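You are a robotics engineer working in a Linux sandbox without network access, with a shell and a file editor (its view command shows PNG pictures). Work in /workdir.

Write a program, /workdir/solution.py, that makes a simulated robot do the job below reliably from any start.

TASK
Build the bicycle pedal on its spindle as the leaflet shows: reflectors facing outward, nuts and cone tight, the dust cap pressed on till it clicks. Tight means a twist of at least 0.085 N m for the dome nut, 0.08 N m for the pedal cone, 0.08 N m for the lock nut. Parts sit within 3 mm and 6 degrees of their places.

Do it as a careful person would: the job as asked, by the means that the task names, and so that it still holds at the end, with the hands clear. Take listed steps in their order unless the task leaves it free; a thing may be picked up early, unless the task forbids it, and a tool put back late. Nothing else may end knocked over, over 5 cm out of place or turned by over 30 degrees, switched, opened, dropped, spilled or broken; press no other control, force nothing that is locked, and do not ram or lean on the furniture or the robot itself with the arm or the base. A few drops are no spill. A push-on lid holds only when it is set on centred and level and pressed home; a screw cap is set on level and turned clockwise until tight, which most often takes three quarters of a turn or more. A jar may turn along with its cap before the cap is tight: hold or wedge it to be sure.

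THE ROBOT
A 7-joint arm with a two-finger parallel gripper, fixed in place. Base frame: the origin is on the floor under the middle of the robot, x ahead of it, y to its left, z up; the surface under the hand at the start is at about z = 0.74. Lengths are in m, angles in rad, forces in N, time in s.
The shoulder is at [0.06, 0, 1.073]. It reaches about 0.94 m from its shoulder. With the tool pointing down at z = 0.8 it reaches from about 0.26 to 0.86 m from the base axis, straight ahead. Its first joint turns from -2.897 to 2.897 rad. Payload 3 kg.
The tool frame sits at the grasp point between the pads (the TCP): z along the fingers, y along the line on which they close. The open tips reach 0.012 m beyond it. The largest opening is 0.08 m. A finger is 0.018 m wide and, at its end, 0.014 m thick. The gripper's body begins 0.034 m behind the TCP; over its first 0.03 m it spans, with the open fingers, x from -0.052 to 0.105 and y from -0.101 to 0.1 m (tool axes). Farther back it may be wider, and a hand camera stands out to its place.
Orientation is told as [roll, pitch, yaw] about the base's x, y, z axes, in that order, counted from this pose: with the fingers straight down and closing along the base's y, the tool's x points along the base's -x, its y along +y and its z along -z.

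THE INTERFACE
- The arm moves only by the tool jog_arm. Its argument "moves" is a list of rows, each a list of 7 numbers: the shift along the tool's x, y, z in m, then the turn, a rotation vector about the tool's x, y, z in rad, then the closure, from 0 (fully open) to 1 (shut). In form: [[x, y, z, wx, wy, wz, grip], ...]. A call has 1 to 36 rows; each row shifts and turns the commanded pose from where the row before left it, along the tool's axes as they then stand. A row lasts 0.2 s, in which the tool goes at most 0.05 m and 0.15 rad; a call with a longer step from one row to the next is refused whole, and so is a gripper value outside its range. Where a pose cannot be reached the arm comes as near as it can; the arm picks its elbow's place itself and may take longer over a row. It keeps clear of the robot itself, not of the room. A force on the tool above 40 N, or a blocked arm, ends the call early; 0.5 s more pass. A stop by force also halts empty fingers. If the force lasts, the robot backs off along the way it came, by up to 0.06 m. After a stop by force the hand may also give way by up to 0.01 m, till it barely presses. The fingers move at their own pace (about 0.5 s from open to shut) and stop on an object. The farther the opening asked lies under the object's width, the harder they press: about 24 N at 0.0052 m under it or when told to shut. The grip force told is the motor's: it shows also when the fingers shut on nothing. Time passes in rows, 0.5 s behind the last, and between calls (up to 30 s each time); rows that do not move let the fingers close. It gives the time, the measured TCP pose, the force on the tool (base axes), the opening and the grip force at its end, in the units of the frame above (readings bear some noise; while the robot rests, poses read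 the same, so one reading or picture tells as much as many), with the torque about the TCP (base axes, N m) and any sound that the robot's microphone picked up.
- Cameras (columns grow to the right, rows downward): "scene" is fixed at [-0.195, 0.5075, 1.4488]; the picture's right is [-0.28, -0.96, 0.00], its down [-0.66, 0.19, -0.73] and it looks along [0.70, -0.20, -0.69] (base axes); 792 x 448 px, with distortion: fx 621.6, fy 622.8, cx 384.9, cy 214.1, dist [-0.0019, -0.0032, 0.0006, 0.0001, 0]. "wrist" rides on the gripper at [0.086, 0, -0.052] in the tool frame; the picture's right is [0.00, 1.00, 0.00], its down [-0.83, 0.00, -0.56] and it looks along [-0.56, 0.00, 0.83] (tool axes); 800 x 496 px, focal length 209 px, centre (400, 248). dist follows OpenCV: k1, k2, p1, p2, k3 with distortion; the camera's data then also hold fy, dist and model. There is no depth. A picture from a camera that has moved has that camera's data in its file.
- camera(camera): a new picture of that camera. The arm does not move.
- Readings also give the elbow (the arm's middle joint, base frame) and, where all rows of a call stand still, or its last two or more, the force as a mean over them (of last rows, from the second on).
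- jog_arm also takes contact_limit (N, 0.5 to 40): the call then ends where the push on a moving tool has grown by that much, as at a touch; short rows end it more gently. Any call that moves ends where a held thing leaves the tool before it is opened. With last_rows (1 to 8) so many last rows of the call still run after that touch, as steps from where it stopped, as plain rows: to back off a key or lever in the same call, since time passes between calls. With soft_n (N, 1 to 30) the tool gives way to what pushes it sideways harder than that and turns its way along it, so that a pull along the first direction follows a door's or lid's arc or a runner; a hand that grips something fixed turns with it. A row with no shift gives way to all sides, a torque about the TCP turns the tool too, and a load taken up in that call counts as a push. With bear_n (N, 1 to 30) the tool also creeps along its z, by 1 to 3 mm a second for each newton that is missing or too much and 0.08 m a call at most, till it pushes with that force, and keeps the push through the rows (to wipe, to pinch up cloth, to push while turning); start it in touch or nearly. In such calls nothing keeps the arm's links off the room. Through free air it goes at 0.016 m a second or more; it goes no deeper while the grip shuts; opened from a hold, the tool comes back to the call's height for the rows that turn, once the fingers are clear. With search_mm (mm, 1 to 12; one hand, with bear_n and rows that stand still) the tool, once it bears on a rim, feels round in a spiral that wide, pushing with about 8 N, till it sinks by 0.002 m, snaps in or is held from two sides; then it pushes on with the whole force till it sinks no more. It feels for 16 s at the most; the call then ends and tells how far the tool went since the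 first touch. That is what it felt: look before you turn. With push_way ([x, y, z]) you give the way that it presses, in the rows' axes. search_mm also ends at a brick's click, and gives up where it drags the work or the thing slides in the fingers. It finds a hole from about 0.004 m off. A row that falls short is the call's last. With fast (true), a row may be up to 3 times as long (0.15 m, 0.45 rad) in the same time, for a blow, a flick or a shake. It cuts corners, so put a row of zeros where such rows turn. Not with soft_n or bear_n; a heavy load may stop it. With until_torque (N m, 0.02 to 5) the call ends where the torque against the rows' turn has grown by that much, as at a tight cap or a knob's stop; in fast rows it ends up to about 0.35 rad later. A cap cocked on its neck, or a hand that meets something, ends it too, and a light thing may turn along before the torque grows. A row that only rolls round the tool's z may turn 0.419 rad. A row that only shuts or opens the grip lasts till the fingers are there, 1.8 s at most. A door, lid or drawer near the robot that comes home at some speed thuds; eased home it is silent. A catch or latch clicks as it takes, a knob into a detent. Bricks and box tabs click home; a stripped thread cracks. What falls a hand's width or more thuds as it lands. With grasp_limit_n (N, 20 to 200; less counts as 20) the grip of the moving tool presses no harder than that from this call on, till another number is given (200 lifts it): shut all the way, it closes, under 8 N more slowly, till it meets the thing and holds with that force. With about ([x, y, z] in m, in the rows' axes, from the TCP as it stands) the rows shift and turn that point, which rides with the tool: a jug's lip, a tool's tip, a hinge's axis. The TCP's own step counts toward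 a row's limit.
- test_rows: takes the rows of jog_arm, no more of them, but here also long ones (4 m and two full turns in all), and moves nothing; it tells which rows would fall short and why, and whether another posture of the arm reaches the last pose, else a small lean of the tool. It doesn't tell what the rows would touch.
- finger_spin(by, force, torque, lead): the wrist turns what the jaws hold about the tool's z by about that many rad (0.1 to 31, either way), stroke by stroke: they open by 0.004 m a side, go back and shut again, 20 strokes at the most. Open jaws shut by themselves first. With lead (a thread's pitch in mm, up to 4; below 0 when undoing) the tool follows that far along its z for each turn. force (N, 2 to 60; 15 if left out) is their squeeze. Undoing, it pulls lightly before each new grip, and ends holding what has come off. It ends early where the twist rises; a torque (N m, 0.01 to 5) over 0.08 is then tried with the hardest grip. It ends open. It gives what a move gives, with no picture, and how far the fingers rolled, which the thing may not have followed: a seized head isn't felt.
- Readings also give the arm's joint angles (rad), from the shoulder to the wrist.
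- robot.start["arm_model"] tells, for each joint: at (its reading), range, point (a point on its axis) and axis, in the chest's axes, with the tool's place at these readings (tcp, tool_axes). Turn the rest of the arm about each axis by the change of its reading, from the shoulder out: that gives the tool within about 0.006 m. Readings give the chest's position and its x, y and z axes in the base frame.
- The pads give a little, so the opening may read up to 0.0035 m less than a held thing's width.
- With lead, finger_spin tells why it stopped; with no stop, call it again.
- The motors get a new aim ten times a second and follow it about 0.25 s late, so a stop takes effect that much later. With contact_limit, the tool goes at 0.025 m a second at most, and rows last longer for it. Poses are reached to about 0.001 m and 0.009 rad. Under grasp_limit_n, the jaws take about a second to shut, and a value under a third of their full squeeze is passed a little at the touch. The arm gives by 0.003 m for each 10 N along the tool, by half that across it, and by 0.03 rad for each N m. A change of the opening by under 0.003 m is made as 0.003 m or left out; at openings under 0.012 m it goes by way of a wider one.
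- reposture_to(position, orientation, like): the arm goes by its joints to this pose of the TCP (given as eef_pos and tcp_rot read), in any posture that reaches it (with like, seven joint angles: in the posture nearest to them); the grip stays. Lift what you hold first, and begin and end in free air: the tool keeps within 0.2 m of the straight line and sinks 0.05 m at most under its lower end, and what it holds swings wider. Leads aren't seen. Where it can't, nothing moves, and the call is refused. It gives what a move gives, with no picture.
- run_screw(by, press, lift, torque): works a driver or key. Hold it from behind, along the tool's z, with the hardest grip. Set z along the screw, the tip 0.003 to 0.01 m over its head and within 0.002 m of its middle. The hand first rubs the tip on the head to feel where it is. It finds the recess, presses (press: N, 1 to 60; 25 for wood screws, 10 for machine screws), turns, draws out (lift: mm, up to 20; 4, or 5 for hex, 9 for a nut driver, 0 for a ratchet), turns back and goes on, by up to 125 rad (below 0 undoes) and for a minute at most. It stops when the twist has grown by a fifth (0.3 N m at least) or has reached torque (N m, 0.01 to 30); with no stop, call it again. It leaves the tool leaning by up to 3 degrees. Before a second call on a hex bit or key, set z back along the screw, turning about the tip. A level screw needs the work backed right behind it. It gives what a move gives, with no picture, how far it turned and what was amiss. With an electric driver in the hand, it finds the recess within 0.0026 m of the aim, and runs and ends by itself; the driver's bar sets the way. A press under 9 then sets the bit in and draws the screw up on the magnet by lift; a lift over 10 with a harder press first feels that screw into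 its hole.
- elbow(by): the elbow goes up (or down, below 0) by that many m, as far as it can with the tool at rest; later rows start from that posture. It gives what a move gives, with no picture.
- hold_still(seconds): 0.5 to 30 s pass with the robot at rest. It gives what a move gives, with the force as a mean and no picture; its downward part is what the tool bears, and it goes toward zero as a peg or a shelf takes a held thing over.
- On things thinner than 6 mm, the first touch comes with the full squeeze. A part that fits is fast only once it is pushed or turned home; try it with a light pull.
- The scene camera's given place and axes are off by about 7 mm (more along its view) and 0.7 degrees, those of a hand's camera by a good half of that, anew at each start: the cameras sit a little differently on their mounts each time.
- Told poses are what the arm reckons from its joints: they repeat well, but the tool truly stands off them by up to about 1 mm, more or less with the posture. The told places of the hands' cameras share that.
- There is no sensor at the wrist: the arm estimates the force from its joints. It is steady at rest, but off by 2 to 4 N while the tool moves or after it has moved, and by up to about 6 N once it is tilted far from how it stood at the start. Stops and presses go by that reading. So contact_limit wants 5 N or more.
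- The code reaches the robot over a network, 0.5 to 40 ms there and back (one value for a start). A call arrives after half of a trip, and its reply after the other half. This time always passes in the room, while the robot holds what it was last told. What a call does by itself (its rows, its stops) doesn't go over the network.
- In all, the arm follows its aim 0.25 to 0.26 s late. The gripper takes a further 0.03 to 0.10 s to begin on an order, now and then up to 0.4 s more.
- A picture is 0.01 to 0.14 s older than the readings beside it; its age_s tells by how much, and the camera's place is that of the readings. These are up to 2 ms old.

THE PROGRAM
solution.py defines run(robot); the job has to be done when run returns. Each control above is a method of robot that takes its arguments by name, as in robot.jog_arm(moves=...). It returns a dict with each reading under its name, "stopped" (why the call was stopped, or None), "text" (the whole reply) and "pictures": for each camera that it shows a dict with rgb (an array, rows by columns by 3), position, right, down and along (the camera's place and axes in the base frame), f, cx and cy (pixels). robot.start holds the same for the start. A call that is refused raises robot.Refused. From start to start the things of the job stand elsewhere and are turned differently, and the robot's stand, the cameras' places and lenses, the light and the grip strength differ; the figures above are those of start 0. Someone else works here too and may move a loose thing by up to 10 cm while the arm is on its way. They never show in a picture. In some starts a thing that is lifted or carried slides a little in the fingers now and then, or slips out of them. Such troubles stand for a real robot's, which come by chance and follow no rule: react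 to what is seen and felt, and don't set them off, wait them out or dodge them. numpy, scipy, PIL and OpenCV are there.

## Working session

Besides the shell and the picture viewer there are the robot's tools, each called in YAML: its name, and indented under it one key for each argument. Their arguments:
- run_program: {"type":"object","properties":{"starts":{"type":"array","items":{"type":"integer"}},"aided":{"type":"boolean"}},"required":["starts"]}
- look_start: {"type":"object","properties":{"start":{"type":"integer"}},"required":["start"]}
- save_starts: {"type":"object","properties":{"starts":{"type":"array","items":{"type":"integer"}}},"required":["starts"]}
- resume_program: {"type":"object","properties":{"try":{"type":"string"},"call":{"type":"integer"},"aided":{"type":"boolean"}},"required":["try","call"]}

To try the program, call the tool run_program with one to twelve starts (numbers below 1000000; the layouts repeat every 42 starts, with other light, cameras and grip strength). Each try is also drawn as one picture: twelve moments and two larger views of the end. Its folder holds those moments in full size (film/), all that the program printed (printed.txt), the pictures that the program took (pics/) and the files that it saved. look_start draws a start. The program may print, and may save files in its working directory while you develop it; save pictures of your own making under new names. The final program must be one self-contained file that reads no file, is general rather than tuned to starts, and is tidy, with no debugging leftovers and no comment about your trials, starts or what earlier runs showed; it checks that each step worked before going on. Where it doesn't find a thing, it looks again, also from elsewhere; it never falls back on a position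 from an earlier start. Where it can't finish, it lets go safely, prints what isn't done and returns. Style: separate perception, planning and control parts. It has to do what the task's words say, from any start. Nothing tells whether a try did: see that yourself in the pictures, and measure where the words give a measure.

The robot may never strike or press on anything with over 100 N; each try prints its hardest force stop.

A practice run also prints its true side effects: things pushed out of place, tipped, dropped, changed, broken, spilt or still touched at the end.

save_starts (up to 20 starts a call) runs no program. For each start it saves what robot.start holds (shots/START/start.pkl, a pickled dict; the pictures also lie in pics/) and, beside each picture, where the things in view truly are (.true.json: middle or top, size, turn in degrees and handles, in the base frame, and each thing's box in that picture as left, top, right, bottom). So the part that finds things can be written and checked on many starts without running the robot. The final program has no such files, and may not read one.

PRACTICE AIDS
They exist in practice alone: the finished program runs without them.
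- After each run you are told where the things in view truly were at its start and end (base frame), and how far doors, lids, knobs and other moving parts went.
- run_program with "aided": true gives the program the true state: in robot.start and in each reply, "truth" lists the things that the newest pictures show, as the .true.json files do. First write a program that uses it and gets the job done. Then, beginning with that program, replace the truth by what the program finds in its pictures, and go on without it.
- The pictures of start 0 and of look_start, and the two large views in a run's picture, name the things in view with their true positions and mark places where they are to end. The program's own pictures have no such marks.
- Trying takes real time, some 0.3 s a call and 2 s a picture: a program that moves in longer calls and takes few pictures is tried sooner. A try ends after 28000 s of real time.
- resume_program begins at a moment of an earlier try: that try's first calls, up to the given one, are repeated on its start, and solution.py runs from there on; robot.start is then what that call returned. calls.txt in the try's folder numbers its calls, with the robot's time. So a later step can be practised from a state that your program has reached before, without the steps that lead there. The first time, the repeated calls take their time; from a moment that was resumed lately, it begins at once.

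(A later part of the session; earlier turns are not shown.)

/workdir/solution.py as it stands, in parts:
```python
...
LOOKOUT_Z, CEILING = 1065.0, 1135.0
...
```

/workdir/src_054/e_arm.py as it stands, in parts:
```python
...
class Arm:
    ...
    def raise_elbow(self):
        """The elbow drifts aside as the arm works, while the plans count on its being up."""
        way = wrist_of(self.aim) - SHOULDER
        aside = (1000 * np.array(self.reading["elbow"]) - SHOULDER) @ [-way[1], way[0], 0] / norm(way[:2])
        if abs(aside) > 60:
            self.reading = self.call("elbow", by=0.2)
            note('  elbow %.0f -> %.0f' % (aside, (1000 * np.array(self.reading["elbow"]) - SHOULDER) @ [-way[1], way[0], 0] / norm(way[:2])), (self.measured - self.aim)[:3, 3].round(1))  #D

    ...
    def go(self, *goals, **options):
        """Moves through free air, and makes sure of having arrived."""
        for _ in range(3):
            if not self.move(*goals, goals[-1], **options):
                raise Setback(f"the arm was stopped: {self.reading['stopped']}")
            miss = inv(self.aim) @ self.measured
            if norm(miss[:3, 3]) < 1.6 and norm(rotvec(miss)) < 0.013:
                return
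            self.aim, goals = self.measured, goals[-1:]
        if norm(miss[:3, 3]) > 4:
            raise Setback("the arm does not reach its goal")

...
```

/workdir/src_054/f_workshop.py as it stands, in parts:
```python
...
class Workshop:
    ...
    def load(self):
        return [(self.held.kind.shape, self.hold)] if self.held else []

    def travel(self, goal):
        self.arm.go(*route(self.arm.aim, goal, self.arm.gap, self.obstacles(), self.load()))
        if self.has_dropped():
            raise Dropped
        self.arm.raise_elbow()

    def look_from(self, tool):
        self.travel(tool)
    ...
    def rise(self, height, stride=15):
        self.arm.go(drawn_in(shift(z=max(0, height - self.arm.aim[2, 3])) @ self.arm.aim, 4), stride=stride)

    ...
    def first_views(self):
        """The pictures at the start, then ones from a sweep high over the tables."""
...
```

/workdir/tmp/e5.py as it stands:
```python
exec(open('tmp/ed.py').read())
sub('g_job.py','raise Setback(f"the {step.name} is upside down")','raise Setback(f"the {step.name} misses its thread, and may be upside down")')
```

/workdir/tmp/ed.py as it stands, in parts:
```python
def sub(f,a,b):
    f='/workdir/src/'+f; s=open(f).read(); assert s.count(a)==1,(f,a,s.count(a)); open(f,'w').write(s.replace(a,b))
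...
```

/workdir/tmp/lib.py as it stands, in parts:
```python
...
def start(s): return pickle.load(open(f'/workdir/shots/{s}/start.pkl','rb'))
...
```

```bash
cd /workdir && python3 - <<'P'
import pickle,glob,numpy as np
for p in sorted(glob.glob('shots/*/start.pkl'),key=lambda p:int(p.split('/')[1])):
    s=pickle.load(open(p,'rb'))
    k=[k for k in s if 'joint' in k]
    j=np.array(s[k[0]])
    if abs(j[2])>0.6 or int(p.split('/')[1])>=1000: print(p.split('/')[1], j, s['eef_pos'], s['tcp_rot'], s['elbow'])
print(s.keys())
P
grep -n "def lookout" -A14 src/d_planning.py; grep -n "def route" -A32 src/d_planning.py; grep -n "def drawn_in" -A16 src/d_planning.py;  grep -n "def wrist_of" -A8 src/d_planning.py; grep -n "LOOKOUT_Z" src/*.py | head
```

```text
13 [ 0.892 -0.398  0.78   2.206  0.291  1.239  1.532] [-0.0335, 0.4611, 1.1299] [0.0, 0.0, 0.002] [-0.0277, -0.0171, 1.3869]
23 [ 0.958 -0.339  0.798  2.197  0.257  1.196  1.632] [-0.0666, 0.4653, 1.1176] [0.002, 0.0, 0.0] [-0.017, -0.007, 1.3901]
28 [ 0.173 -0.44  -0.806  2.344 -0.346  1.136 -0.431] [0.4029, -0.2945, 1.0846] [0.0, 0.0, 0.0] [-0.011, -0.0732, 1.3831]
34 [ 1.018 -0.483  0.646  2.48   0.323  1.08   1.45 ] [0.0009, 0.414, 1.0644] [0.0, 0.0, 0.0] [-0.0289, -0.0489, 1.383]
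40 [ 0.817 -0.302  0.826  2.194  0.241  1.168  1.525] [-0.0096, 0.4848, 1.1072] [0.0, 0.0, -0.002] [-0.0121, 0.0122, 1.3911]
1097 [ 1.007 -0.744  0.97   2.449  0.63   1.243  1.597] [-0.1545, 0.3561, 1.0695] [0.0, 0.0, 0.0] [-0.0931, -0.1149, 1.3369]
2000 [ 0.456 -0.621 -0.054  2.625 -0.033  1.138  0.426] [0.387, 0.1369, 1.0841] [0.0, 0.002, 0.0] [-0.0428, -0.0551, 1.3782]
2001 [ 0.374 -0.606 -0.065  2.674 -0.042  1.072  0.34 ] [0.3974, 0.1057, 1.0619] [0.002, -0.002, -0.002] [-0.043, -0.0459, 1.3801]
2002 [ 1.014e+00 -1.120e-01  2.000e-03  2.114e+00  0.000e+00  1.140e+00
  1.018e+00] [0.3323, 0.4407, 1.1036] [0.0, 0.0, 0.0] [0.084, 0.0398, 1.396]
2003 [ 1.295 -0.614  0.428  2.402  0.248  1.319  1.588] [-0.0338, 0.3725, 1.1493] [0.0, 0.0, 0.0] [-0.0059, -0.107, 1.3741]
2004 [ 0.859 -0.305  0.915  2.147  0.258  1.197  1.655] [-0.0811, 0.4782, 1.1166] [0.0, 0.0, 0.0] [-0.0201, 0.007, 1.389]
2005 [ 1.162 -0.562  0.422  2.55   0.244  1.126  1.421] [0.0384, 0.3839, 1.0804] [0.0, 0.0, 0.0] [-0.0129, -0.0829, 1.38]
2006 [ 1.333e+00 -8.900e-02  1.000e-02  2.065e+00  2.000e-03  1.168e+00
  1.346e+00] [0.1784, 0.5138, 1.113] [0.0, 0.002, -0.003] [0.0721, 0.0529, 1.395]
2007 [ 0.709 -0.445  0.033  2.33   0.016  1.255  0.735] [0.3661, 0.2837, 1.1464] [0.0, 0.0, 0.0] [0.011, -0.0381, 1.3939]
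2008 [ 1.297 -0.33  -0.262  2.321 -0.093  1.145  1.087] [0.2988, 0.3815, 1.106] [-0.002, 0.0, 0.002] [0.0728, -0.032, 1.398]
2009 [ 0.593 -0.204  0.009  2.224  0.003  1.122  0.599] [0.4611, 0.2761, 1.1001] [0.002, 0.0, 0.002] [0.0742, 0.01, 1.3989]
2010 [ 0.314 -0.339  0.012  2.244  0.003  1.237  0.321] [0.4868, 0.1444, 1.1435] [0.0, 0.0, 0.002] [0.0338, -0.0081, 1.398]
2011 [ 1.283 -0.37   0.176  2.384  0.07   1.124  1.417] [0.1017, 0.4324, 1.0981] [0.0, 0.0, 0.0] [0.0352, -0.033, 1.3968]
2012 [ 0.742 -0.243  0.009  2.206  0.003  1.176  0.749] [0.4098, 0.3263, 1.1216] [0.0, 0.0, 0.0] [0.0628, 0.0029, 1.4]
2013 [ 0.136 -0.501 -0.757  2.351 -0.363  1.192 -0.417] [0.3906, -0.288, 1.102] [0.0, 0.0, 0.0] [-0.03, -0.0702, 1.379]
2014 [ 1.3   -0.152  0.147  2.142  0.024  1.148  1.436] [0.119, 0.5033, 1.1095] [0.002, 0.0, 0.0] [0.0569, 0.035, 1.3979]
2015 [ 1.014 -0.086  0.003  2.096  0.     1.131  1.018] [0.3362, 0.4474, 1.0989] [-0.002, 0.0, 0.0] [0.0889, 0.0471, 1.3951]
2016 [ 0.152 -0.721 -0.051  2.649 -0.037  1.211  0.122] [0.3891, 0.0305, 1.1008] [0.0, -0.002, 0.004] [-0.0841, -0.0261, 1.3651]
2017 [ 0.386 -0.541  0.037  2.468  0.019  1.215  0.41 ] [0.4099, 0.1597, 1.1224] [0.0, 0.0, 0.0] [-0.026, -0.032, 1.386]
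2018 [ 1.356 -0.414  0.028  2.534  0.014  1.023  1.375] [0.1348, 0.4003, 1.0585] [0.0, 0.0, 0.0] [0.047, -0.0502, 1.3948]
dict_keys(['stopped', 'text', 'time', 'eef_pos', 'tcp_rot', 'wrist_force', 'moment', 'finger_gap', 'grasp_force', 'joint angles', 'elbow', 'chest position', 'chest axes', 'pictures', 'arm_model'])
183:def lookout(place, aside=0.0):
184-    """A pose high over everything, from which a place and its surroundings are seen."""
185-    bearing = bearing_of(place)
186-    return within_reach(carry(upright(*place[:2], LOOKOUT_Z, bearing), [-60, aside, 0]), bearing)
187-
188-
189-def viewpoints(place, twist, gap, obstacles):
190-    """Free poses with that twist that point at a place on the table, the closest first."""
191-    aimed = tool_pose(on_table(place), bearing_of(place) + twist)
192-    for distance, lean in product((130, 190, 260), (0, 0.15, 0.3, 0.45, 0.6, -0.3)):
193-        tool = tipped_outward(aimed, lean) @ shift(z=-distance)
194-        if reachable(tool, 15) and norm(tool[:2, 3]) > 350 and clearances(tool, gap, obstacles).min() > 22:
195-            yield tool
196-
197-
127:def route(start, goal, gap, obstacles, load=()):
128-    """Waypoints across and down to the goal. A load is kept low, so that it cannot fall far, till it has to climb."""
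129-    def waypoint(share, height):
130-        tool = between(start, goal, share)
131-        return drawn_in(shift(z=height - tool[2, 3]) @ tool, min(4, reach_left(start), reach_left(goal)))
132-
133-    def clear_height(share, least):
134-        options = []
135-        for height in np.arange(least, max(least + 1, CEILING), 15):
136-            tool = waypoint(share, height)
137-            over_table = [lowest(shape, tool @ hold) - TABLE_Z - MARGIN for shape, hold in load]
138-            options.append((height, min(*clearances(tool, gap, obstacles, load), *over_table, MARGIN)))
139-            if options[-1][1] == MARGIN:
140-                break
141-        return best_of(options)[0]
142-
143-    heights = [max(start[2, 3], TABLE_Z + 66) if load else max(start[2, 3], goal[2, 3], TABLE_Z + 110)]
144-    shares = np.linspace(0, 1, 1 + path_length(start, shift(z=(start - goal)[2, 3]) @ goal, 20, 0.2))
145-    for share in shares:
146-        heights.append(clear_height(share, heights[-1]))
147-    heights = [*heights[2:], max(heights[-1], goal[2, 3])]     # each climb is made one waypoint early
148-    tools = [waypoint(share, height) for share, height in zip(shares, heights)]
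149-    corners = [tool for before, tool, after in zip(tools, tools[1:], tools[2:])
150-               if norm((before + after - 2 * tool)[:3, 3]) > 1 or reach_left(tool) < 6]
151-    return [tools[0], *corners, tools[-1], goal]
152-
153-
154-def way_out(tool, gap, obstacles, load):
155-    """Waypoints that draw a load out from under whatever overhangs it; none if it can be lifted straight up."""
156-    def is_covered(tool):
157-        points = carry(tool @ hold, shape.skeleton)
158-        return any(other.hides(carry(inv(at), points), carry(inv(at), tool[:3, 3] + [0, 0, 1e5]), 3).any()
159-                   for other, at in obstacles if lowest(other, at) > top - 3)
46:def drawn_in(tool, spare=8.0):
47-    """The pose, brought toward the shoulder as far as the arm's length demands."""
48-    inward = upright(0, 0, 0, bearing_of(tool[:3, 3]))[:3, 0] * -2
49-    while reach_left(tool) < spare:
50-        tool = shift(*inward) @ tool
51-    return tool
52-
53-
54-def arm_balls(tool):
55-    """Centres and radii of balls that fill the wrist and the forearm, whose motor and bar lie on the left."""
56-    wrist, outward = wrist_of(tool), tool[:3, :2] @ outward_of(tool)
57-    left, back = np.cross(outward, tool[:3, 2]), forearm_of(wrist)
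58-    balls = [(carry(tool, [0, 0, -z]), 48) for z in (125, 160, 200, 245)]
59-    balls += [(wrist + 44 * outward, 50), (wrist, 50), (wrist + 42 * left, 54), (wrist + 84 * left, 54)]
60-    balls += [(wrist + 80 * left + along * back, 42) for along in (45, 85, 125, 165)]
61-    balls += [(wrist + along * back, 62) for along in (200, 245, 290, 340, 390)]
62-    return tuple(map(np.array, zip(*balls)))
20:def wrist_of(tool):
21-    return carry(tool, [*(-WRIST_OFFSET * outward_of(tool)), -HAND_LENGTH])
22-
23-
24-def reach_left(tool):
25-    return UPPER_ARM + FOREARM - norm(wrist_of(tool) - SHOULDER)
26-
27-
28-def forearm_of(wrist):
src/d_planning.py:11:LOOKOUT_Z, CEILING = 1065.0, 1135.0
src/d_planning.py:186:    return within_reach(carry(upright(*place[:2], LOOKOUT_Z, bearing), [-60, aside, 0]), bearing)
src/f_workshop.py:78:        self.rise(LOOKOUT_Z)
src/f_workshop.py:448:            self.rise(LOOKOUT_Z)
```

```bash
cd /workdir && cat > tmp/e1.py <<'P'
exec(open('tmp/ed.py').read())
sub('e_arm.py','''            self.aim, goals = self.measured, goals[-1:]
        if norm''','''            self.aim, goals = self.measured, goals[-1:]
            self.raise_elbow()
        if norm''')
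sub('f_workshop.py','''        self.rise(LOOKOUT_Z)
        for view in self.first_views():''','''        self.arm.raise_elbow()
        self.rise(LOOKOUT_Z)
        for view in self.first_views():''')
P
python3 tmp/e1.py; sh mk.sh; sed -i 's/^STOP=99/STOP=0/' solution.py; grep -n "^STOP\|^DROPS" solution.py; sh lg.sh 054_start1101 "INJECTED frame" 70 | cut -c1-260
```

```text
2638:DROPS=0
2639:STOP=0
```

run_program:
  starts: [1097,1071,99,81,2004,2013]
  aided: true

```text
start 1097: the program ran to its end; ended at 52 s after 61 calls; force stops 0; side effects: none; picture: runs/056_start1097/film.png
truly, at the start (base frame, m): pedal ball race middle [0.387, 0.395, 0.762], turned -54.0 degrees; pedal ball race middle [0.433, 0.438, 0.762], turned -54.0 degrees; pedal frame middle [0.152, 0.633, 0.782], turned -123.0 degrees; rubber tread middle [0.186, 0.729, 0.774], turned 30.0 degrees; pedal reflector middle [0.362, 0.535, 0.779], turned 126.0 degrees; rubber tread middle [0.347, 0.627, 0.774], turned -85.0 degrees; pedal reflector middle [0.392, 0.495, 0.779], turned -54.0 degrees; end plate middle [0.33, 0.468, 0.764], turned -54.0 degrees; dome nut middle [0.316, 0.377, 0.747], turned -152.0 degrees; dome nut middle [0.209, 0.689, 0.747], turned -92.0 degrees; pedal cone middle [0.045, 0.581, 0.745], turned -76.0 degrees; lock nut middle [0.416, 0.578, 0.744], turned -73.0 degrees; dust cap middle [0.03, 0.761, 0.757], turned -51.0 degrees
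truly, at the end (base frame, m): pedal ball race middle [0.387, 0.395, 0.762], turned -54.0 degrees; pedal ball race middle [0.433, 0.438, 0.762], turned -54.0 degrees; pedal frame middle [0.152, 0.633, 0.782], turned -123.0 degrees; rubber tread middle [0.186, 0.729, 0.774], turned 30.0 degrees; pedal reflector middle [0.362, 0.535, 0.779], turned 126.0 degrees; rubber tread middle [0.347, 0.627, 0.774], turned -85.0 degrees; pedal reflector middle [0.392, 0.495, 0.779], turned -54.0 degrees; end plate middle [0.33, 0.468, 0.764], turned -54.0 degrees; dome nut middle [0.316, 0.377, 0.747], turned -152.0 degrees; dome nut middle [0.209, 0.689, 0.747], turned -92.0 degrees; pedal cone middle [0.045, 0.581, 0.745], turned -76.0 degrees; lock nut middle [0.416, 0.578, 0.744], turned -73.0 degrees; dust cap middle [0.03, 0.761, 0.757], turned -51.0 degrees; hub ball race middle [-0.067, 0.824, 0.762], turned -45.0 degrees
Setback: the arm does not reach its goal.
Setback: the arm does not reach its goal.
Setback: the arm does not reach its goal.
Stopped: there were too many setbacks.
Not done: the lower ball race is not fitted; the frame is not fitted; the tread is not fitted; the tread is not fitted; the reflector is not fitted; the reflector is not fitted; the end plate is not fitted; the dome nut is not fitted; the dome nut is not fitted; the upper ball race is not fitted; the cone is not fitted; the lock nut is not fitted; the dust cap is not fitted.

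start 1071: the program ran to its end; ended at 87 s after 43 calls; force stops 0; side effects: none; picture: runs/056_start1071/film.png
truly, at the start (base frame, m): pedal ball race middle [0.632, 0.473, 0.762], turned -44.0 degrees; pedal ball race middle [0.67, 0.524, 0.762], turned -44.0 degrees; pedal frame middle [0.465, 0.688, 0.782], turned -107.0 degrees; rubber tread middle [0.241, 0.77, 0.774], turned -120.0 degrees; pedal reflector middle [0.584, 0.607, 0.779], turned 136.0 degrees; rubber tread middle [0.497, 0.43, 0.774], turned 168.0 degrees; pedal reflector middle [0.62, 0.572, 0.779], turned -44.0 degrees; end plate middle [0.564, 0.536, 0.764], turned -44.0 degrees; dome nut middle [0.375, 0.55, 0.747], turned 106.0 degrees; dome nut middle [0.476, 0.342, 0.747], turned -158.0 degrees; pedal cone middle [0.342, 0.433, 0.745], turned -88.0 degrees; lock nut middle [0.535, 0.39, 0.744], turned -45.0 degrees; dust cap middle [0.214, 0.661, 0.757], turned -37.0 degrees; pawl middle [0.114, 0.793, 0.757], turned -45.0 degrees
truly, at the end (base frame, m): pedal ball race middle [0.632, 0.473, 0.762], turned -44.0 degrees; pedal ball race middle [0.67, 0.524, 0.762], turned -44.0 degrees; pedal frame middle [0.465, 0.688, 0.782], turned -107.0 degrees; rubber tread middle [0.241, 0.77, 0.774], turned -120.0 degrees; pedal reflector middle [0.584, 0.607, 0.779], turned 136.0 degrees; rubber tread middle [0.497, 0.43, 0.774], turned 168.0 degrees; pedal reflector middle [0.62, 0.572, 0.779], turned -44.0 degrees; end plate middle [0.564, 0.536, 0.764], turned -44.0 degrees; dome nut middle [0.31, 0.661, 0.747], turned 164.0 degrees; dome nut middle [0.476, 0.342, 0.747], turned -158.0 degrees; pedal cone middle [0.342, 0.433, 0.745], turned -88.0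 degrees; lock nut middle [0.535, 0.39, 0.744], turned -45.0 degrees; dust cap middle [0.214, 0.661, 0.757], turned -37.0 degrees; hub ball race middle [0.145, 0.824, 0.762], turned -45.0 degrees; snap ring middle [0.192, 0.866, 0.762], turned -45.0 degrees; pawl middle [0.114, 0.793, 0.757], turned -45.0 degrees
Stopped: practice stop.
Not done: the lower ball race is not fitted; the frame is not fitted; the tread is not fitted; the tread is not fitted; the reflector is not fitted; the reflector is not fitted; the end plate is not fitted; the dome nut is not fitted; the dome nut is not fitted; the upper ball race is not fitted; the cone is not fitted; the lock nut is not fitted; the dust cap is not fitted.

start 99: the program ran to its end; ended at 112 s after 61 calls; force stops 0; side effects: none; picture: runs/056_start99/film.png
truly, at the start (base frame, m): pedal ball race middle [0.358, -0.565, 0.762], turned -131.0 degrees; pedal ball race middle [0.41, -0.601, 0.762], turned -131.0 degrees; pedal frame middle [0.71, -0.362, 0.782], turned -157.0 degrees; rubber tread middle [0.633, -0.549, 0.774], turned -155.0 degrees; pedal reflector middle [0.489, -0.511, 0.779], turned 49.0 degrees; rubber tread middle [0.629, -0.208, 0.774], turned -112.0 degrees; pedal reflector middle [0.457, -0.548, 0.779], turned -131.0 degrees; end plate middle [0.418, -0.494, 0.764], turned -131.0 degrees; dome nut middle [0.653, -0.429, 0.747], turned -80.0 degrees; dome nut middle [0.631, -0.347, 0.747], turned 9.0 degrees; pedal cone middle [0.284, -0.45, 0.745], turned -22.0 degrees; lock nut middle [0.555, -0.454, 0.744], turned -26.0 degrees; dust cap middle [0.557, -0.294, 0.757], turned -5.0 degrees; pedal parts board middle [0.42, -0.537, 0.753], turned -131.0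 degrees
truly, at the end (base frame, m): pedal ball race middle [0.358, -0.565, 0.762], turned -131.0 degrees; pedal ball race middle [0.41, -0.601, 0.762], turned -131.0 degrees; pedal frame middle [0.71, -0.362, 0.782], turned -157.0 degrees; rubber tread middle [0.633, -0.549, 0.774], turned -155.0 degrees; pedal reflector middle [0.489, -0.511, 0.779], turned 49.0 degrees; rubber tread middle [0.629, -0.208, 0.774], turned -112.0 degrees; pedal reflector middle [0.457, -0.548, 0.779], turned -131.0 degrees; end plate middle [0.418, -0.494, 0.764], turned -131.0 degrees; dome nut middle [0.653, -0.429, 0.747], turned -80.0 degrees; dome nut middle [0.631, -0.347, 0.747], turned 9.0 degrees; pedal cone middle [0.284, -0.45, 0.745], turned -22.0 degrees; lock nut middle [0.346, -0.433, 0.744], turned 34.0 degrees; dust cap middle [0.63, -0.299, 0.757], turned 42.0 degrees; pedal parts board middle [0.42, -0.537, 0.753], turned -131.0 degrees
Stopped: practice stop.
Not done: the lower ball race is not fitted; the frame is not fitted; the tread is not fitted; the tread is not fitted; the reflector is not fitted; the reflector is not fitted; the end plate is not fitted; the dome nut is not fitted; the dome nut is not fitted; the upper ball race is not fitted; the cone is not fitted; the lock nut is not fitted; the dust cap is not fitted.

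start 81: the program ran to its end; ended at 113 s after 62 calls; force stops 0; side effects: none; picture: runs/056_start81/film.png
truly, at the start (base frame, m): pedal ball race middle [0.697, -0.149, 0.762], turned -94.0 degrees; pedal ball race middle [0.76, -0.147, 0.762], turned -94.0 degrees; pedal frame middle [0.837, 0.187, 0.782], turned 82.0 degrees; rubber tread middle [0.877, 0.01, 0.774], turned -128.0 degrees; pedal reflector middle [0.769, -0.027, 0.779], turned 86.0 degrees; rubber tread middle [0.852, 0.37, 0.774], turned 137.0 degrees; pedal reflector middle [0.765, -0.077, 0.779], turned -94.0 degrees; end plate middle [0.701, -0.057, 0.764], turned -94.0 degrees; dome nut middle [0.541, -0.154, 0.747], turned 106.0 degrees; dome nut middle [0.636, 0.194, 0.747], turned -164.0 degrees; pedal cone middle [0.574, -0.053, 0.745], turned 79.0 degrees; lock nut middle [0.805, 0.058, 0.744], turned -99.0 degrees; dust cap middle [0.736, 0.204, 0.757], turned -39.0 degrees
truly, at the end (base frame, m): pedal ball race middle [0.697, -0.149, 0.762], turned -94.0 degrees; pedal ball race middle [0.76, -0.147, 0.762], turned -94.0 degrees; pedal frame middle [0.837, 0.187, 0.782], turned 82.0 degrees; rubber tread middle [0.604, -0.12, 0.774], turned -103.0 degrees; pedal reflector middle [0.769, -0.027, 0.779], turned 86.0 degrees; rubber tread middle [0.651, 0.344, 0.774], turned -149.0 degrees; pedal reflector middle [0.765, -0.077, 0.779], turned -94.0 degrees; end plate middle [0.701, -0.057, 0.764], turned -94.0 degrees; dome nut middle [0.541, -0.154, 0.747], turned 106.0 degrees; dome nut middle [0.636, 0.194, 0.747], turned -164.0 degrees; pedal cone middle [0.574, -0.053, 0.745], turned 79.0 degrees; lock nut middle [0.805, 0.058, 0.744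], turned -99.0 degrees; dust cap middle [0.736, 0.204, 0.757], turned -39.0 degrees; pedal parts board middle [0.729, -0.09, 0.753], turned -94.0 degrees
Stopped: practice stop.
Not done: the lower ball race is not fitted; the frame is not fitted; the tread is not fitted; the tread is not fitted; the reflector is not fitted; the reflector is not fitted; the end plate is not fitted; the dome nut is not fitted; the dome nut is not fitted; the upper ball race is not fitted; the cone is not fitted; the lock nut is not fitted; the dust cap is not fitted.

start 2004: the program ran to its end; ended at 138 s after 78 calls; force stops 0; side effects: none; picture: runs/056_start2004/film.png
truly, at the start (base frame, m): pedal ball race middle [0.475, 0.465, 0.762], turned -45.0 degrees; pedal ball race middle [0.515, 0.515, 0.762], turned -45.0 degrees; pedal frame middle [0.168, 0.738, 0.782], turned 23.0 degrees; rubber tread middle [0.177, 0.597, 0.774], turned -154.0 degrees; pedal reflector middle [0.43, 0.6, 0.779], turned 135.0 degrees; rubber tread middle [0.346, 0.662, 0.774], turned -167.0 degrees; pedal reflector middle [0.465, 0.564, 0.779], turned -45.0 degrees; end plate middle [0.409, 0.529, 0.764], turned -45.0 degrees; dome nut middle [0.37, 0.393, 0.747], turned -101.0 degrees; dome nut middle [0.277, 0.553, 0.747], turned -74.0 degrees; pedal cone middle [0.247, 0.493, 0.745], turned -22.0 degrees; lock nut middle [0.208, 0.692, 0.744], turned 48.0 degrees; dust cap middle [0.051, 0.8, 0.757], turned 140.0 degrees
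truly, at the end (base frame, m): pedal ball race middle [0.475, 0.465, 0.762], turned -45.0 degrees; pedal ball race middle [0.515, 0.515, 0.762], turned -45.0 degrees; pedal frame middle [0.168, 0.738, 0.782], turned 23.0 degrees; rubber tread middle [0.177, 0.597, 0.774], turned -154.0 degrees; pedal reflector middle [0.43, 0.6, 0.779], turned 135.0 degrees; rubber tread middle [0.35, 0.462, 0.774], turned 88.0 degrees; pedal reflector middle [0.465, 0.564, 0.779], turned -45.0 degrees; end plate middle [0.409, 0.529, 0.764], turned -45.0 degrees; dome nut middle [0.37, 0.393, 0.747], turned -101.0 degrees; dome nut middle [0.277, 0.553, 0.747], turned -74.0 degrees; pedal cone middle [0.247, 0.493, 0.745], turned -22.0 degrees; lock nut middle [0.169, 0.672, 0.744], turned 65.0 degrees; dust cap middle [-0.021, 0.731, 0.757], turned 146.0 degrees; hub ball race middle [0.004, 0.894, 0.762], turned -45.0 degrees; pawl middle [-0.028, 0.863, 0.757], turned -45.0 degrees; snap ring middle [0.05, 0.937, 0.762], turned -45.0 degrees
Stopped: practice stop.
Not done: the lower ball race is not fitted; the frame is not fitted; the tread is not fitted; the tread is not fitted; the reflector is not fitted; the reflector is not fitted; the end plate is not fitted; the dome nut is not fitted; the dome nut is not fitted; the upper ball race is not fitted; the cone is not fitted; the lock nut is not fitted; the dust cap is not fitted.

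start 2013: the program ran to its end; ended at 107 s after 61 calls; force stops 0; side effects: none; picture: runs/056_start2013/film.png
truly, at the start (base frame, m): pedal ball race middle [0.697, -0.149, 0.762], turned -94.0 degrees; pedal ball race middle [0.76, -0.147, 0.762], turned -94.0 degrees; pedal frame middle [0.837, 0.187, 0.782], turned 82.0 degrees; rubber tread middle [0.877, 0.01, 0.774], turned -128.0 degrees; pedal reflector middle [0.769, -0.027, 0.779], turned 86.0 degrees; rubber tread middle [0.852, 0.37, 0.774], turned 137.0 degrees; pedal reflector middle [0.765, -0.077, 0.779], turned -94.0 degrees; end plate middle [0.701, -0.057, 0.764], turned -94.0 degrees; dome nut middle [0.541, -0.154, 0.747], turned 106.0 degrees; dome nut middle [0.636, 0.194, 0.747], turned -164.0 degrees; pedal cone middle [0.574, -0.053, 0.745], turned 79.0 degrees; lock nut middle [0.805, 0.058, 0.744], turned -99.0 degrees; dust cap middle [0.736, 0.204, 0.757], turned -39.0 degrees
truly, at the end (base frame, m): pedal ball race middle [0.697, -0.149, 0.762], turned -94.0 degrees; pedal ball race middle [0.76, -0.147, 0.762], turned -94.0 degrees; pedal frame middle [0.837, 0.187, 0.782], turned 82.0 degrees; rubber tread middle [0.6, -0.118, 0.774], turned -13.0 degrees; pedal reflector middle [0.769, -0.027, 0.779], turned 86.0 degrees; rubber tread middle [0.651, 0.34, 0.774], turned 120.0 degrees; pedal reflector middle [0.765, -0.077, 0.779], turned -94.0 degrees; end plate middle [0.701, -0.057, 0.764], turned -94.0 degrees; dome nut middle [0.541, -0.154, 0.747], turned 106.0 degrees; dome nut middle [0.636, 0.194, 0.747], turned -164.0 degrees; pedal cone middle [0.574, -0.053, 0.745], turned 79.0 degrees; lock nut middle [0.805, 0.058, 0.744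], turned -99.0 degrees; dust cap middle [0.736, 0.204, 0.757], turned -39.0 degrees; pedal parts board middle [0.729, -0.09, 0.753], turned -94.0 degrees
Stopped: practice stop.
Not done: the lower ball race is not fitted; the frame is not fitted; the tread is not fitted; the tread is not fitted; the reflector is not fitted; the reflector is not fitted; the end plate is not fitted; the dome nut is not fitted; the dome nut is not fitted; the upper ball race is not fitted; the cone is not fitted; the lock nut is not fitted; the dust cap is not fitted.
```

```bash
cd /workdir && head -14 runs/056_start1097/log.txt | cut -c1-330; echo; for s in 1071 99 81 2004 2013; do head -4 runs/056_start$s/log.txt | cut -c1-200; echo; done; sed -n 1,46p src/d_planning.py; python3 -c "
import pickle
s=pickle.load(open('shots/1097/start.pkl','rb')); print(s['text']); print(s['arm_model'])"
```

```text
1 r1 elbow {'by': 0.2} t1 [-154.6  356.1 1069.4] [0.0, 0.0, 0.0] F[-0.2, -0.3, 0.0] M[0.03, -0.01, 0.06] g80.0/0 q0.91 {'out of reach, approached as far as the arm can': 'row 1'}
#   elbow 190 -> 167 [-0.1  0.  -0.1]
2 r1 jog_arm {'moves': 2} t2 [-154.6  356.1 1069.5] [0.0, 0.0, 0.0] F[-0.3, -0.3, 0.2] M[0.01, -0.02, 0.07] g80.0/0 q0.91
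3 r3 jog_arm {'moves': 13} t5 [ -83.7  425.6 1069.4] [-0.006, 0.004, 0.457] F[-1.6, -1.0, 0.3] M[0.16, -0.18, -0.02] g80.0/0 q1.12 {'out of reach, approached as far as the arm can': "row 5 (row 5: the arm would meet the robot's body; short by 0.018 m and 0.087 rad)"}
4 r4 elbow {'by': 0.2} t6 [ -83.8  425.6 1069.4] [-0.004, 0.002, 0.456] F[-1.5, -1.0, 0.3] M[0.18, -0.15, 0.02] g80.0/0 q1.12 {'out of reach, approached as far as the arm can': 'row 1'}
#   elbow 300 -> 300 [-0.1  0.   0. ]
5 r5 jog_arm {'moves': 8} t8 [   0.   508.1 1067.7] [-0.003, -0.003, 0.997] F[-1.3, 0.3, 1.1] M[0.15, -0.24, -0.08] g80.0/0 q1.17 {'out of reach, approached as far as the arm can': "row 5 (row 5: the arm would meet the robot's body; short by 0.021 m and 0.087 rad)"}
6 r5 elbow {'by': 0.2} t8 [   0.   508.1 1067.7] [-0.004, -0.006, 0.995] F[-1.4, 0.5, 1.1] M[0.12, -0.25, -0.06] g80.0/0 q1.17 {'out of reach, approached as far as the arm can': 'row 1'}
#   elbow 281 -> 281 [0. 0. 0.]
7 r6 jog_arm {'moves': 4} t9 [   1.4  508.6 1067.7] [-0.004, -0.006, 0.995] F[-2.0, 0.3, 0.9] M[0.13, -0.28, -0.03] g80.0/0 q1.17 {'out of reach, approached as far as the arm can': "row 1 (row 1: the arm would meet the robot's body; short by 0.024 m and 0.105 rad)"}
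8 r6 elbow {'by': 0.2} t10 [   1.3  508.6 1067.7] [-0.004, -0.006, 0.995] F[-2.1, 0.4, 0.9] M[0.1, -0.28, -0.05] g80.0/0 q1.17 {'out of reach, approached as far as the arm can': 'row 1'}
#   elbow 280 -> 280 [-0.1  0.   0. ]
# SETBACK the arm does not reach its goal [1.000e+00 5.090e+02 1.068e+03]
9 r7 jog_arm {'moves': 5} t11 [   1.1  508.6 1068.7] [-0.004, -0.006, 0.995] F[-1.3, 0.8, 1.1] M[0.07, -0.21, -0.05] g80.0/0 q1.17 {'out of reach, approached as far as the arm can': "row 1 (row 1: the arm would meet the robot's body; short by 0.004 m and 0.0 rad)"}

1 r0 jog_arm {'moves': 2} t1 [ -57.6  509.5 1064.8] [0.002, 0.0, 0.0] F[0.0, 0.1, 0.4] M[-0.08, 0.02, -0.08] g80.1/0 q1.12
2 r2 jog_arm {'moves': 13} t4 [ 298.3  593.9 1064.6] [-0.005, 0.002, 0.984] F[-0.3, -0.2, 1.7] M[0.01, 0.07, 0.07] g80.1/0 q0.82
3 r3 elbow {'by': 0.2} t5 [ 297.8  593.9 1064.7] [-0.004, 0.002, 0.984] F[-0.1, -0.3, 2.3] M[0.06, 0.1, 0.07] g80.1/0 q0.68 {'out of reach, approached as far as the arm can': 'row 1'}
#   elbow -67 -> -51 [ 0.2 -0.2 -0.2]

1 r1 elbow {'by': 0.2} t1 [ 339.4 -346.4 1045.5] [0.002, 0.0, -0.002] F[0.2, -0.1, -0.4] M[0.1, 0.05, 0.14] g80.0/0 q-0.55 {'out of reach, approached as far as the arm can': 'row 1'}
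#   elbow -137 -> -55 [ 0.   0.1 -0.3]
2 r1 jog_arm {'moves': 3} t2 [ 339.6 -346.1 1065. ] [0.0, 0.0, -0.002] F[1.0, -2.5, -0.6] M[0.32, 0.06, -0.03] g80.0/0 q-0.54
3 r2 jog_arm {'moves': 8} t5 [ 420.5 -468.2 1065. ] [0.0, 0.002, -0.693] F[0.1, -0.2, 0.7] M[0.0, 0.03, 0.08] g80.0/0 q-0.59

1 r1 elbow {'by': 0.2} t2 [ 429.9 -314.  1120.3] [0.002, 0.002, 0.0] F[-1.4, 1.3, 0.2] M[-0.25, -0.02, 0.11] g80.1/0 q-0.50 {'out of reach, approached as far as the arm can': 'row 1'}
#   elbow -102 -> -39 [ 0.1  0.1 -0.3]
2 r1 jog_arm {'moves': 2} t2 [ 429.8 -314.1 1120.6] [0.0, 0.002, 0.0] F[-1.4, 1.3, 0.1] M[-0.26, -0.03, 0.11] g80.1/0 q-0.50
3 r3 jog_arm {'moves': 13} t6 [ 676.1  -57.6 1065.1] [-0.002, 0.0, 0.117] F[2.2, 0.2, 0.7] M[-0.2, 0.38, 0.02] g80.1/0 q-0.20

1 r1 elbow {'by': 0.2} t1 [ -81.1  478.2 1116.5] [0.0, 0.0, 0.0] F[-0.2, 1.1, 1.3] M[-0.05, -0.07, 0.19] g79.9/0 q0.72 {'out of reach, approached as far as the arm can': 'row 1'}
#   elbow 75 -> 50 [ 0.   0.  -0.1]
2 r1 jog_arm {'moves': 2} t2 [ -81.1  478.2 1116.6] [0.0, 0.0, 0.0] F[0.0, 1.1, 1.3] M[-0.05, -0.06, 0.19] g79.9/0 q0.72
3 r3 jog_arm {'moves': 13} t5 [ 144.   622.2 1064.9] [-0.002, 0.002, 1.225] F[0.0, 1.4, 1.5] M[-0.06, -0.12, 0.31] g79.9/0 q0.56

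1 r1 elbow {'by': 0.2} t1 [ 390.3 -288.5 1101.7] [0.0, 0.0, 0.0] F[-0.8, -0.1, 0.1] M[0.13, -0.08, 0.22] g80.0/0 q-0.39 {'out of reach, approached as far as the arm can': 'row 1'}
#   elbow -112 -> -49 [-0.3 -0.5 -0.3]
2 r1 jog_arm {'moves': 2} t2 [ 390.6 -288.1 1102. ] [0.0, 0.0, 0.0] F[-0.9, -0.5, 0.2] M[0.17, -0.13, 0.23] g80.0/0 q-0.39
3 r3 jog_arm {'moves': 13} t6 [ 676.3  -31.2 1065.1] [-0.003, 0.004, 0.161] F[-2.1, -2.3, -1.4] M[0.35, -0.12, 0.16] g80.0/0 q-0.07



# ======================================================================================
# Planning
# ======================================================================================

UPPER_ARM, FOREARM, HAND_LENGTH, WRIST_OFFSET = 326.6, 392.8, 207.0, 88.0
TWIST_RANGE, LEAST_BEND, MOST_LEAN = (-2.0, 3.55), -0.25, 1.0
SPARE_GAP = 14.0
MARGIN = 18.0
LOOKOUT_Z, CEILING = 1065.0, 1135.0


def outward_of(tool):
    """The direction away from the shoulder and across the fingers, in the tool frame."""
    way = (tool[:3, 3] - SHOULDER) @ tool[:3, :2]
    return way / norm(way)


def wrist_of(tool):
    return carry(tool, [*(-WRIST_OFFSET * outward_of(tool)), -HAND_LENGTH])


def reach_left(tool):
    return UPPER_ARM + FOREARM - norm(wrist_of(tool) - SHOULDER)


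def forearm_of(wrist):
    """The direction from the wrist to the elbow, with the elbow up."""
    span = min(norm(SHOULDER - wrist), UPPER_ARM + FOREARM)
    way = (SHOULDER - wrist) / norm(SHOULDER - wrist)
    up = np.array([0, 0, 1]) - way[2] * way
    cosine = (FOREARM ** 2 - UPPER_ARM ** 2 + span ** 2) / (2 * span * FOREARM)
    return cosine * way + np.sqrt(max(1 - cosine ** 2, 0)) * up / norm(up)


def reachable(tool, spare=4.0):
    x, y = outward_of(tool)
    twists = twist_of(tool), twist_of(tool) + wrap(np.arctan2(-y, -x) - twist_of(tool))
    forearm = -forearm_of(wrist_of(tool)) @ tool[:3, :3]
    return (reach_left(tool) >= spare and norm(tool[:2, 3]) > 290
            and np.arctan2(forearm[:2] @ [x, y], forearm[2]) > LEAST_BEND
            and TWIST_RANGE[0] <= min(twists) and max(twists) <= TWIST_RANGE[1])


def drawn_in(tool, spare=8.0):
time: 0.0
eef_pos: [-0.1545, 0.3561, 1.0695]
tcp_rot: [0.0, 0.0, 0.0]
wrist_force: [0.0, 0.0, 0.0]
moment: [0.0, 0.0, 0.0]
finger_gap: 0.08
grasp_force: 0.0
joint angles: [1.007, -0.744, 0.97, 2.449, 0.63, 1.243, 1.597]
elbow: [-0.0931, -0.1149, 1.3369]
chest position: [-0.0, -0.0, 1.0732]
chest axes: [[1.0, 0.0, 0.0], [0.0, 1.0, 0.0], [0.0, 0.0, 1.0]]
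{'at': [1.00723, -0.74299, 0.96988, 2.44905, 0.63024, 1.2425, 1.59663], 'range': [[-2.86234, 2.86234], [-1.72788, 1.72788], [-2.86234, 2.86234], [0.10472, 3.03687], [-2.86234, 2.86234], [-0.57596, 3.12414], [-3.64774, 2.07694]], 'point': [[0.06, 0.0, 0.0], [0.06, 0.0, 0.0], [-0.0542, -0.1807, 0.2327], [-0.0934, -0.1153, 0.2643], [-0.1522, 0.2682, 0.2035], [-0.1522, 0.2682, 0.2035], [-0.1545, 0.3562, 0.0965]], 'axis': [[0.0, 0.0, 1.0], [-0.8454, 0.5342, 0.0], [-0.3614, -0.5719, 0.7364], [-0.8024, -0.2115, -0.558], [-0.0251, 0.9462, -0.3225], [-0.9996, -0.0266, -0.0002], [0.0002, -0.0001, -1.0]], 'slides': [False, False, False, False, False, False, False], 'tcp': [-0.1545, 0.3562, -0.0035], 'tool_axes': [[-1.0, -0.0008, -0.0002], [-0.0008, 1.0, -0.0001], [0.0002, -0.0001, -1.0]]}
```

View /workdir/runs/056_start1097/film.png

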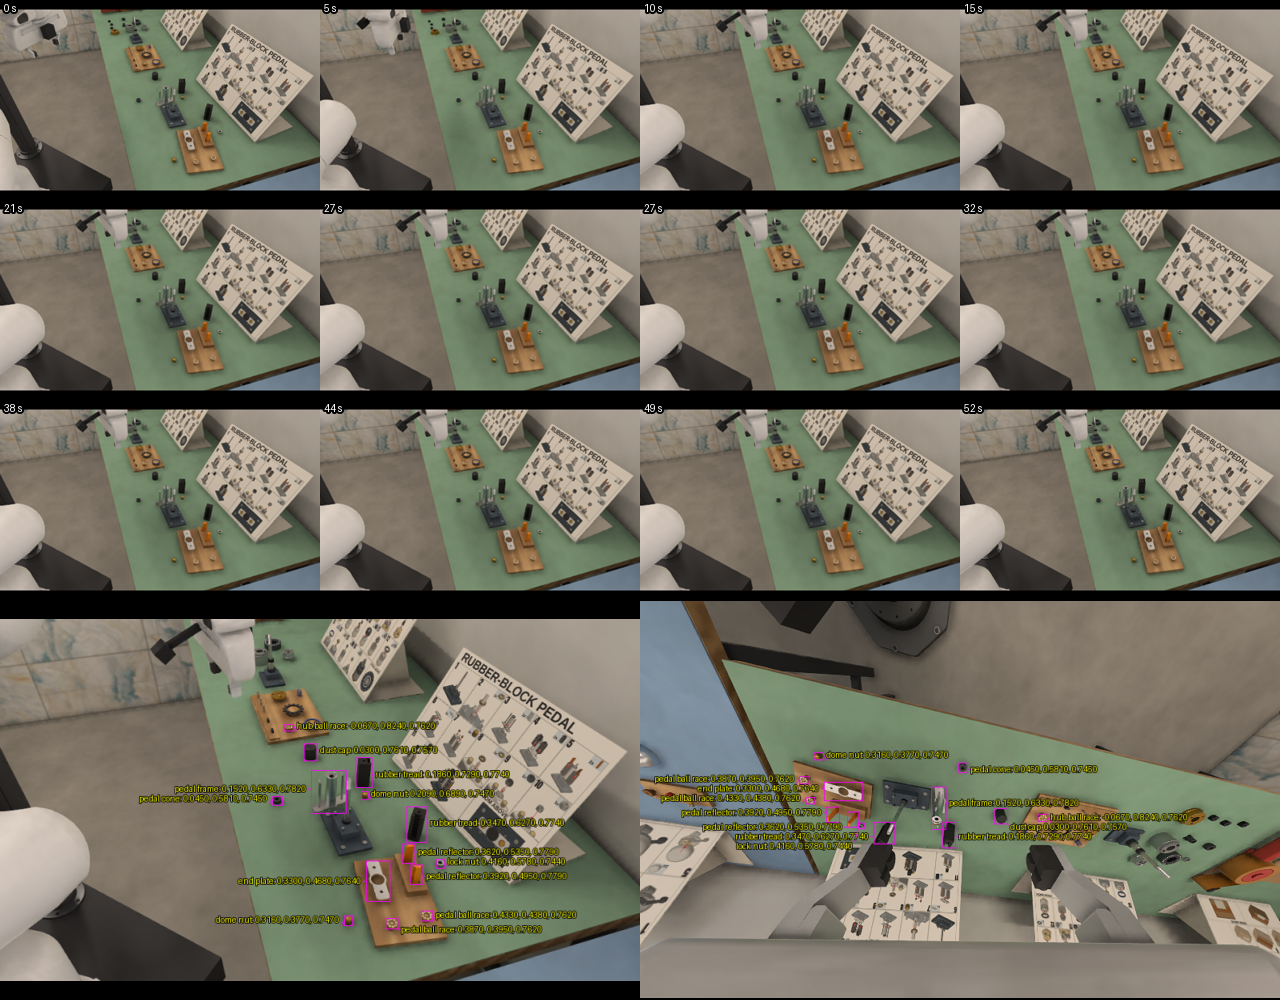

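```bash
cd /workdir && python3 - <<'P'
import pickle,glob,numpy as np
for p in sorted(glob.glob('shots/*/start.pkl'),key=lambda p:int(p.split('/')[1])):
    s=pickle.load(open(p,'rb'))
    print(p.split('/')[1], 'cam',np.round(s['pictures']['scene']['position'],2),'tcp', np.round(s['eef_pos'],2),'elbow', np.round(s['elbow'],2), 'q3 %.2f'%s['joint angles'][2])
P
ls runs/056_start1097 runs/056_start1097/film shots/1097 shots/1097/pics
```

```text
0 cam [-0.2   0.51  1.45] tcp [0.22 0.46 1.11] elbow [0.06 0.02 1.4 ] q3 0.00
1 cam [ 0.19 -0.05  1.49] tcp [-0.04  0.39  1.06] elbow [-0.01 -0.07  1.39] q3 0.53
2 cam [0.62 0.1  1.66] tcp [-0.04  0.41  1.12] elbow [-0.   -0.07  1.39] q3 0.50
3 cam [-0.41  0.52  1.46] tcp [0.44 0.06 1.1 ] elbow [-0.03 -0.01  1.39] q3 0.01
4 cam [-0.38  0.74  1.39] tcp [0.29 0.39 1.12] elbow [ 0.06 -0.03  1.4 ] q3 -0.14
5 cam [0.58 0.02 1.41] tcp [-0.06  0.43  1.12] elbow [ 0.01 -0.04  1.39] q3 0.50
6 cam [0.67 0.02 1.74] tcp [ 0.35 -0.26  1.06] elbow [-0.04 -0.01  1.38] q3 -0.46
7 cam [0.26 0.02 1.6 ] tcp [0.13 0.54 1.06] elbow [0.07 0.09 1.39] q3 -0.00
8 cam [ 0.56 -0.06  1.53] tcp [0.34 0.44 1.12] elbow [0.08 0.04 1.4 ] q3 0.00
9 cam [-0.35  0.49  1.57] tcp [0.41 0.2  1.11] elbow [-0.   -0.03  1.39] q3 0.01
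10 cam [0.37 0.59 1.61] tcp [ 0.48 -0.17  1.05] elbow [ 0.05 -0.04  1.4 ] q3 -0.47
11 cam [-0.2   0.54  1.5 ] tcp [0.44 0.23 1.06] elbow [ 0.05 -0.01  1.4 ] q3 0.01
12 cam [-0.36  0.37  1.46] tcp [0.48 0.1  1.05] elbow [ 0.04 -0.01  1.4 ] q3 0.00
13 cam [ 0.43 -0.16  1.5 ] tcp [-0.03  0.46  1.13] elbow [-0.03 -0.02  1.39] q3 0.78
14 cam [ 0.65 -0.03  1.49] tcp [0.16 0.46 1.04] elbow [0.06 0.02 1.4 ] q3 0.01
15 cam [0.77 0.15 1.54] tcp [ 0.44 -0.1   1.05] elbow [-0.01  0.01  1.39] q3 -0.02
16 cam [-0.25  0.58  1.63] tcp [0.36 0.14 1.08] elbow [-0.07 -0.06  1.37] q3 0.02
17 cam [-0.15  0.42  1.63] tcp [0.49 0.23 1.09] elbow [0.08 0.01 1.4 ] q3 0.04
18 cam [ 0.4  -0.09  1.47] tcp [0.04 0.54 1.15] elbow [0.05 0.06 1.39] q3 0.28
19 cam [-0.28  0.9   1.49] tcp [0.17 0.52 1.05] elbow [0.08 0.08 1.39] q3 0.01
20 cam [0.26 0.98 1.44] tcp [0.32 0.34 1.14] elbow [ 0.03 -0.04  1.4 ] q3 0.01
21 cam [ 0.83 -0.06  1.38] tcp [0.11 0.41 1.11] elbow [ 0.03 -0.06  1.39] q3 0.12
22 cam [-0.17 -0.53  1.43] tcp [ 0.5 -0.   1.1] elbow [ 0.03 -0.    1.4 ] q3 -0.01
23 cam [ 0.19 -0.29  1.43] tcp [-0.07  0.47  1.12] elbow [-0.02 -0.01  1.39] q3 0.80
24 cam [ 0.57 -0.13  1.35] tcp [0.21 0.41 1.1 ] elbow [ 0.05 -0.03  1.4 ] q3 0.01
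25 cam [0.29 0.29 1.76] tcp [0.37 0.29 1.05] elbow [ 0.04 -0.03  1.4 ] q3 -0.10
26 cam [-0.41  0.33  1.35] tcp [0.09 0.41 1.1 ] elbow [ 0.02 -0.06  1.39] q3 0.21
27 cam [-0.34  0.56  1.4 ] tcp [0.41 0.21 1.08] elbow [ 0.   -0.03  1.39] q3 0.01
28 cam [0.21 0.66 1.49] tcp [ 0.4  -0.29  1.08] elbow [-0.01 -0.07  1.38] q3 -0.81
29 cam [ 0.58 -0.05  1.56] tcp [-0.13  0.47  1.11] elbow [0.02 0.02 1.4 ] q3 0.54
30 cam [-0.32  0.6   1.59] tcp [0.38 0.32 1.07] elbow [ 0.06 -0.    1.4 ] q3 0.00
31 cam [-0.43  0.62  1.41] tcp [0.35 0.42 1.11] elbow [0.08 0.04 1.4 ] q3 0.00
32 cam [ 0.41 -0.1   1.57] tcp [0.07 0.54 1.08] elbow [0.06 0.07 1.39] q3 0.13
33 cam [-0.32  0.75  1.63] tcp [0.5  0.19 1.08] elbow [0.08 0.01 1.4 ] q3 0.03
34 cam [-0.19  0.86  1.5 ] tcp [0.   0.41 1.06] elbow [-0.03 -0.05  1.38] q3 0.65
35 cam [0.27 0.4  1.75] tcp [ 0.52 -0.06  1.04] elbow [ 0.07 -0.01  1.4 ] q3 -0.07
36 cam [1.02 0.18 1.42] tcp [0.02 0.42 1.14] elbow [-0.03 -0.05  1.38] q3 0.59
37 cam [-0.34  0.99  1.45] tcp [0.35 0.4  1.05] elbow [0.08 0.03 1.4 ] q3 0.00
38 cam [-0.29  0.85  1.43] tcp [0.23 0.51 1.15] elbow [0.08 0.05 1.4 ] q3 0.02
39 cam [0.36 0.64 1.51] tcp [ 0.48 -0.05  1.1 ] elbow [0.01 0.   1.4 ] q3 -0.02
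40 cam [ 0.39 -0.24  1.4 ] tcp [-0.01  0.48  1.11] elbow [-0.01  0.01  1.39] q3 0.83
41 cam [0.43 0.05 1.67] tcp [0.04 0.37 1.14] elbow [-0.02 -0.1   1.37] q3 0.39
42 cam [-0.19  0.44  1.47] tcp [0.4  0.11 1.07] elbow [-0.05 -0.04  1.38] q3 -0.01
43 cam [ 0.23 -0.42  1.55] tcp [0.05 0.38 1.06] elbow [ 0.   -0.07  1.39] q3 0.35
1097 cam [ 0.49 -0.07  1.46] tcp [-0.15  0.36  1.07] elbow [-0.09 -0.11  1.34] q3 0.97
2000 cam [-0.16  0.4   1.63] tcp [0.39 0.14 1.08] elbow [-0.04 -0.06  1.38] q3 -0.05
2001 cam [-0.28  0.93  1.38] tcp [0.4  0.11 1.06] elbow [-0.04 -0.05  1.38] q3 -0.07
2002 cam [0.4  0.69 1.63] tcp [0.33 0.44 1.1 ] elbow [0.08 0.04 1.4 ] q3 0.00
2003 cam [ 0.49 -0.03  1.56] tcp [-0.03  0.37  1.15] elbow [-0.01 -0.11  1.37] q3 0.43
2004 cam [0.48 0.13 1.63] tcp [-0.08  0.48  1.12] elbow [-0.02  0.01  1.39] q3 0.92
2005 cam [ 0.44 -0.1   1.5 ] tcp [0.04 0.38 1.08] elbow [-0.01 -0.08  1.38] q3 0.42
2006 cam [-0.39  0.68  1.52] tcp [0.18 0.51 1.11] elbow [0.07 0.05 1.4 ] q3 0.01
2007 cam [-0.36  0.6   1.63] tcp [0.37 0.28 1.15] elbow [ 0.01 -0.04  1.39] q3 0.03
2008 cam [-0.22  0.8   1.5 ] tcp [0.3  0.38 1.11] elbow [ 0.07 -0.03  1.4 ] q3 -0.26
2009 cam [ 0.29 -0.32  1.44] tcp [0.46 0.28 1.1 ] elbow [0.07 0.01 1.4 ] q3 0.01
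2010 cam [0.86 0.09 1.56] tcp [0.49 0.14 1.14] elbow [ 0.03 -0.01  1.4 ] q3 0.01
2011 cam [-0.31  1.06  1.41] tcp [0.1  0.43 1.1 ] elbow [ 0.04 -0.03  1.4 ] q3 0.18
2012 cam [ 0.35 -0.23  1.35] tcp [0.41 0.33 1.12] elbow [0.06 0.   1.4 ] q3 0.01
2013 cam [0.57 0.6  1.67] tcp [ 0.39 -0.29  1.1 ] elbow [-0.03 -0.07  1.38] q3 -0.76
2014 cam [ 0.41 -0.08  1.59] tcp [0.12 0.5  1.11] elbow [0.06 0.04 1.4 ] q3 0.15
2015 cam [-0.31  0.73  1.45] tcp [0.34 0.45 1.1 ] elbow [0.09 0.05 1.4 ] q3 0.00
2016 cam [-0.18  0.52  1.47] tcp [0.39 0.03 1.1 ] elbow [-0.08 -0.03  1.37] q3 -0.05
2017 cam [0.01 0.41 1.79] tcp [0.41 0.16 1.12] elbow [-0.03 -0.03  1.39] q3 0.04
2018 cam [0.7 0.2 1.6] tcp [0.13 0.4  1.06] elbow [ 0.05 -0.05  1.39] q3 0.03
runs/056_start1097:
calls.txt
film
film.png
log.txt
pics
printed.txt
shots.pkl
solution.py

runs/056_start1097/film:
00_0s.png
01_5s.png
02_10s.png
03_15s.png
04_21s.png
05_27s.png
06_27s.png
07_32s.png
08_38s.png
09_44s.png
10_49s.png
11_52s.png

shots/1097:
pics
start.pkl

shots/1097/pics:
000_scene.json
000_scene.png
000_scene.true.json
000_wrist.json
000_wrist.png
000_wrist.true.json
```

```bash
cd /workdir && python3 - <<'P'
from PIL import Image
a=Image.open('runs/056_start1097/film/00_0s.png').convert('RGB'); b=Image.open('shots/1097/pics/000_wrist.png').convert('RGB'); c=Image.open('runs/056_start1097/film/01_5s.png').convert('RGB'); d=Image.open('shots/2004/pics/000_wrist.png').convert('RGB')
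m=Image.new('RGB',(1600,1000)); m.paste(a,(0,0)); m.paste(c,(800,0)); m.paste(b,(0,500)); m.paste(d,(800,500)); m.save('tmp/m1.png'); print(a.size)
P
grep -l "robot's body" runs/*/log.txt | head -20; grep -c "robot's body" runs/*/log.txt | grep -v ":0"
```

```text
(640, 400)
runs/027_start8/log.txt
runs/033_start24/log.txt
runs/034_start31/log.txt
runs/035_start33/log.txt
runs/042_start89/log.txt
runs/054_start1097/log.txt
runs/056_start1097/log.txt
runs/027_start8/log.txt:1
runs/033_start24/log.txt:15
runs/034_start31/log.txt:9
runs/035_start33/log.txt:1
runs/042_start89/log.txt:5
runs/054_start1097/log.txt:27
runs/056_start1097/log.txt:27
```

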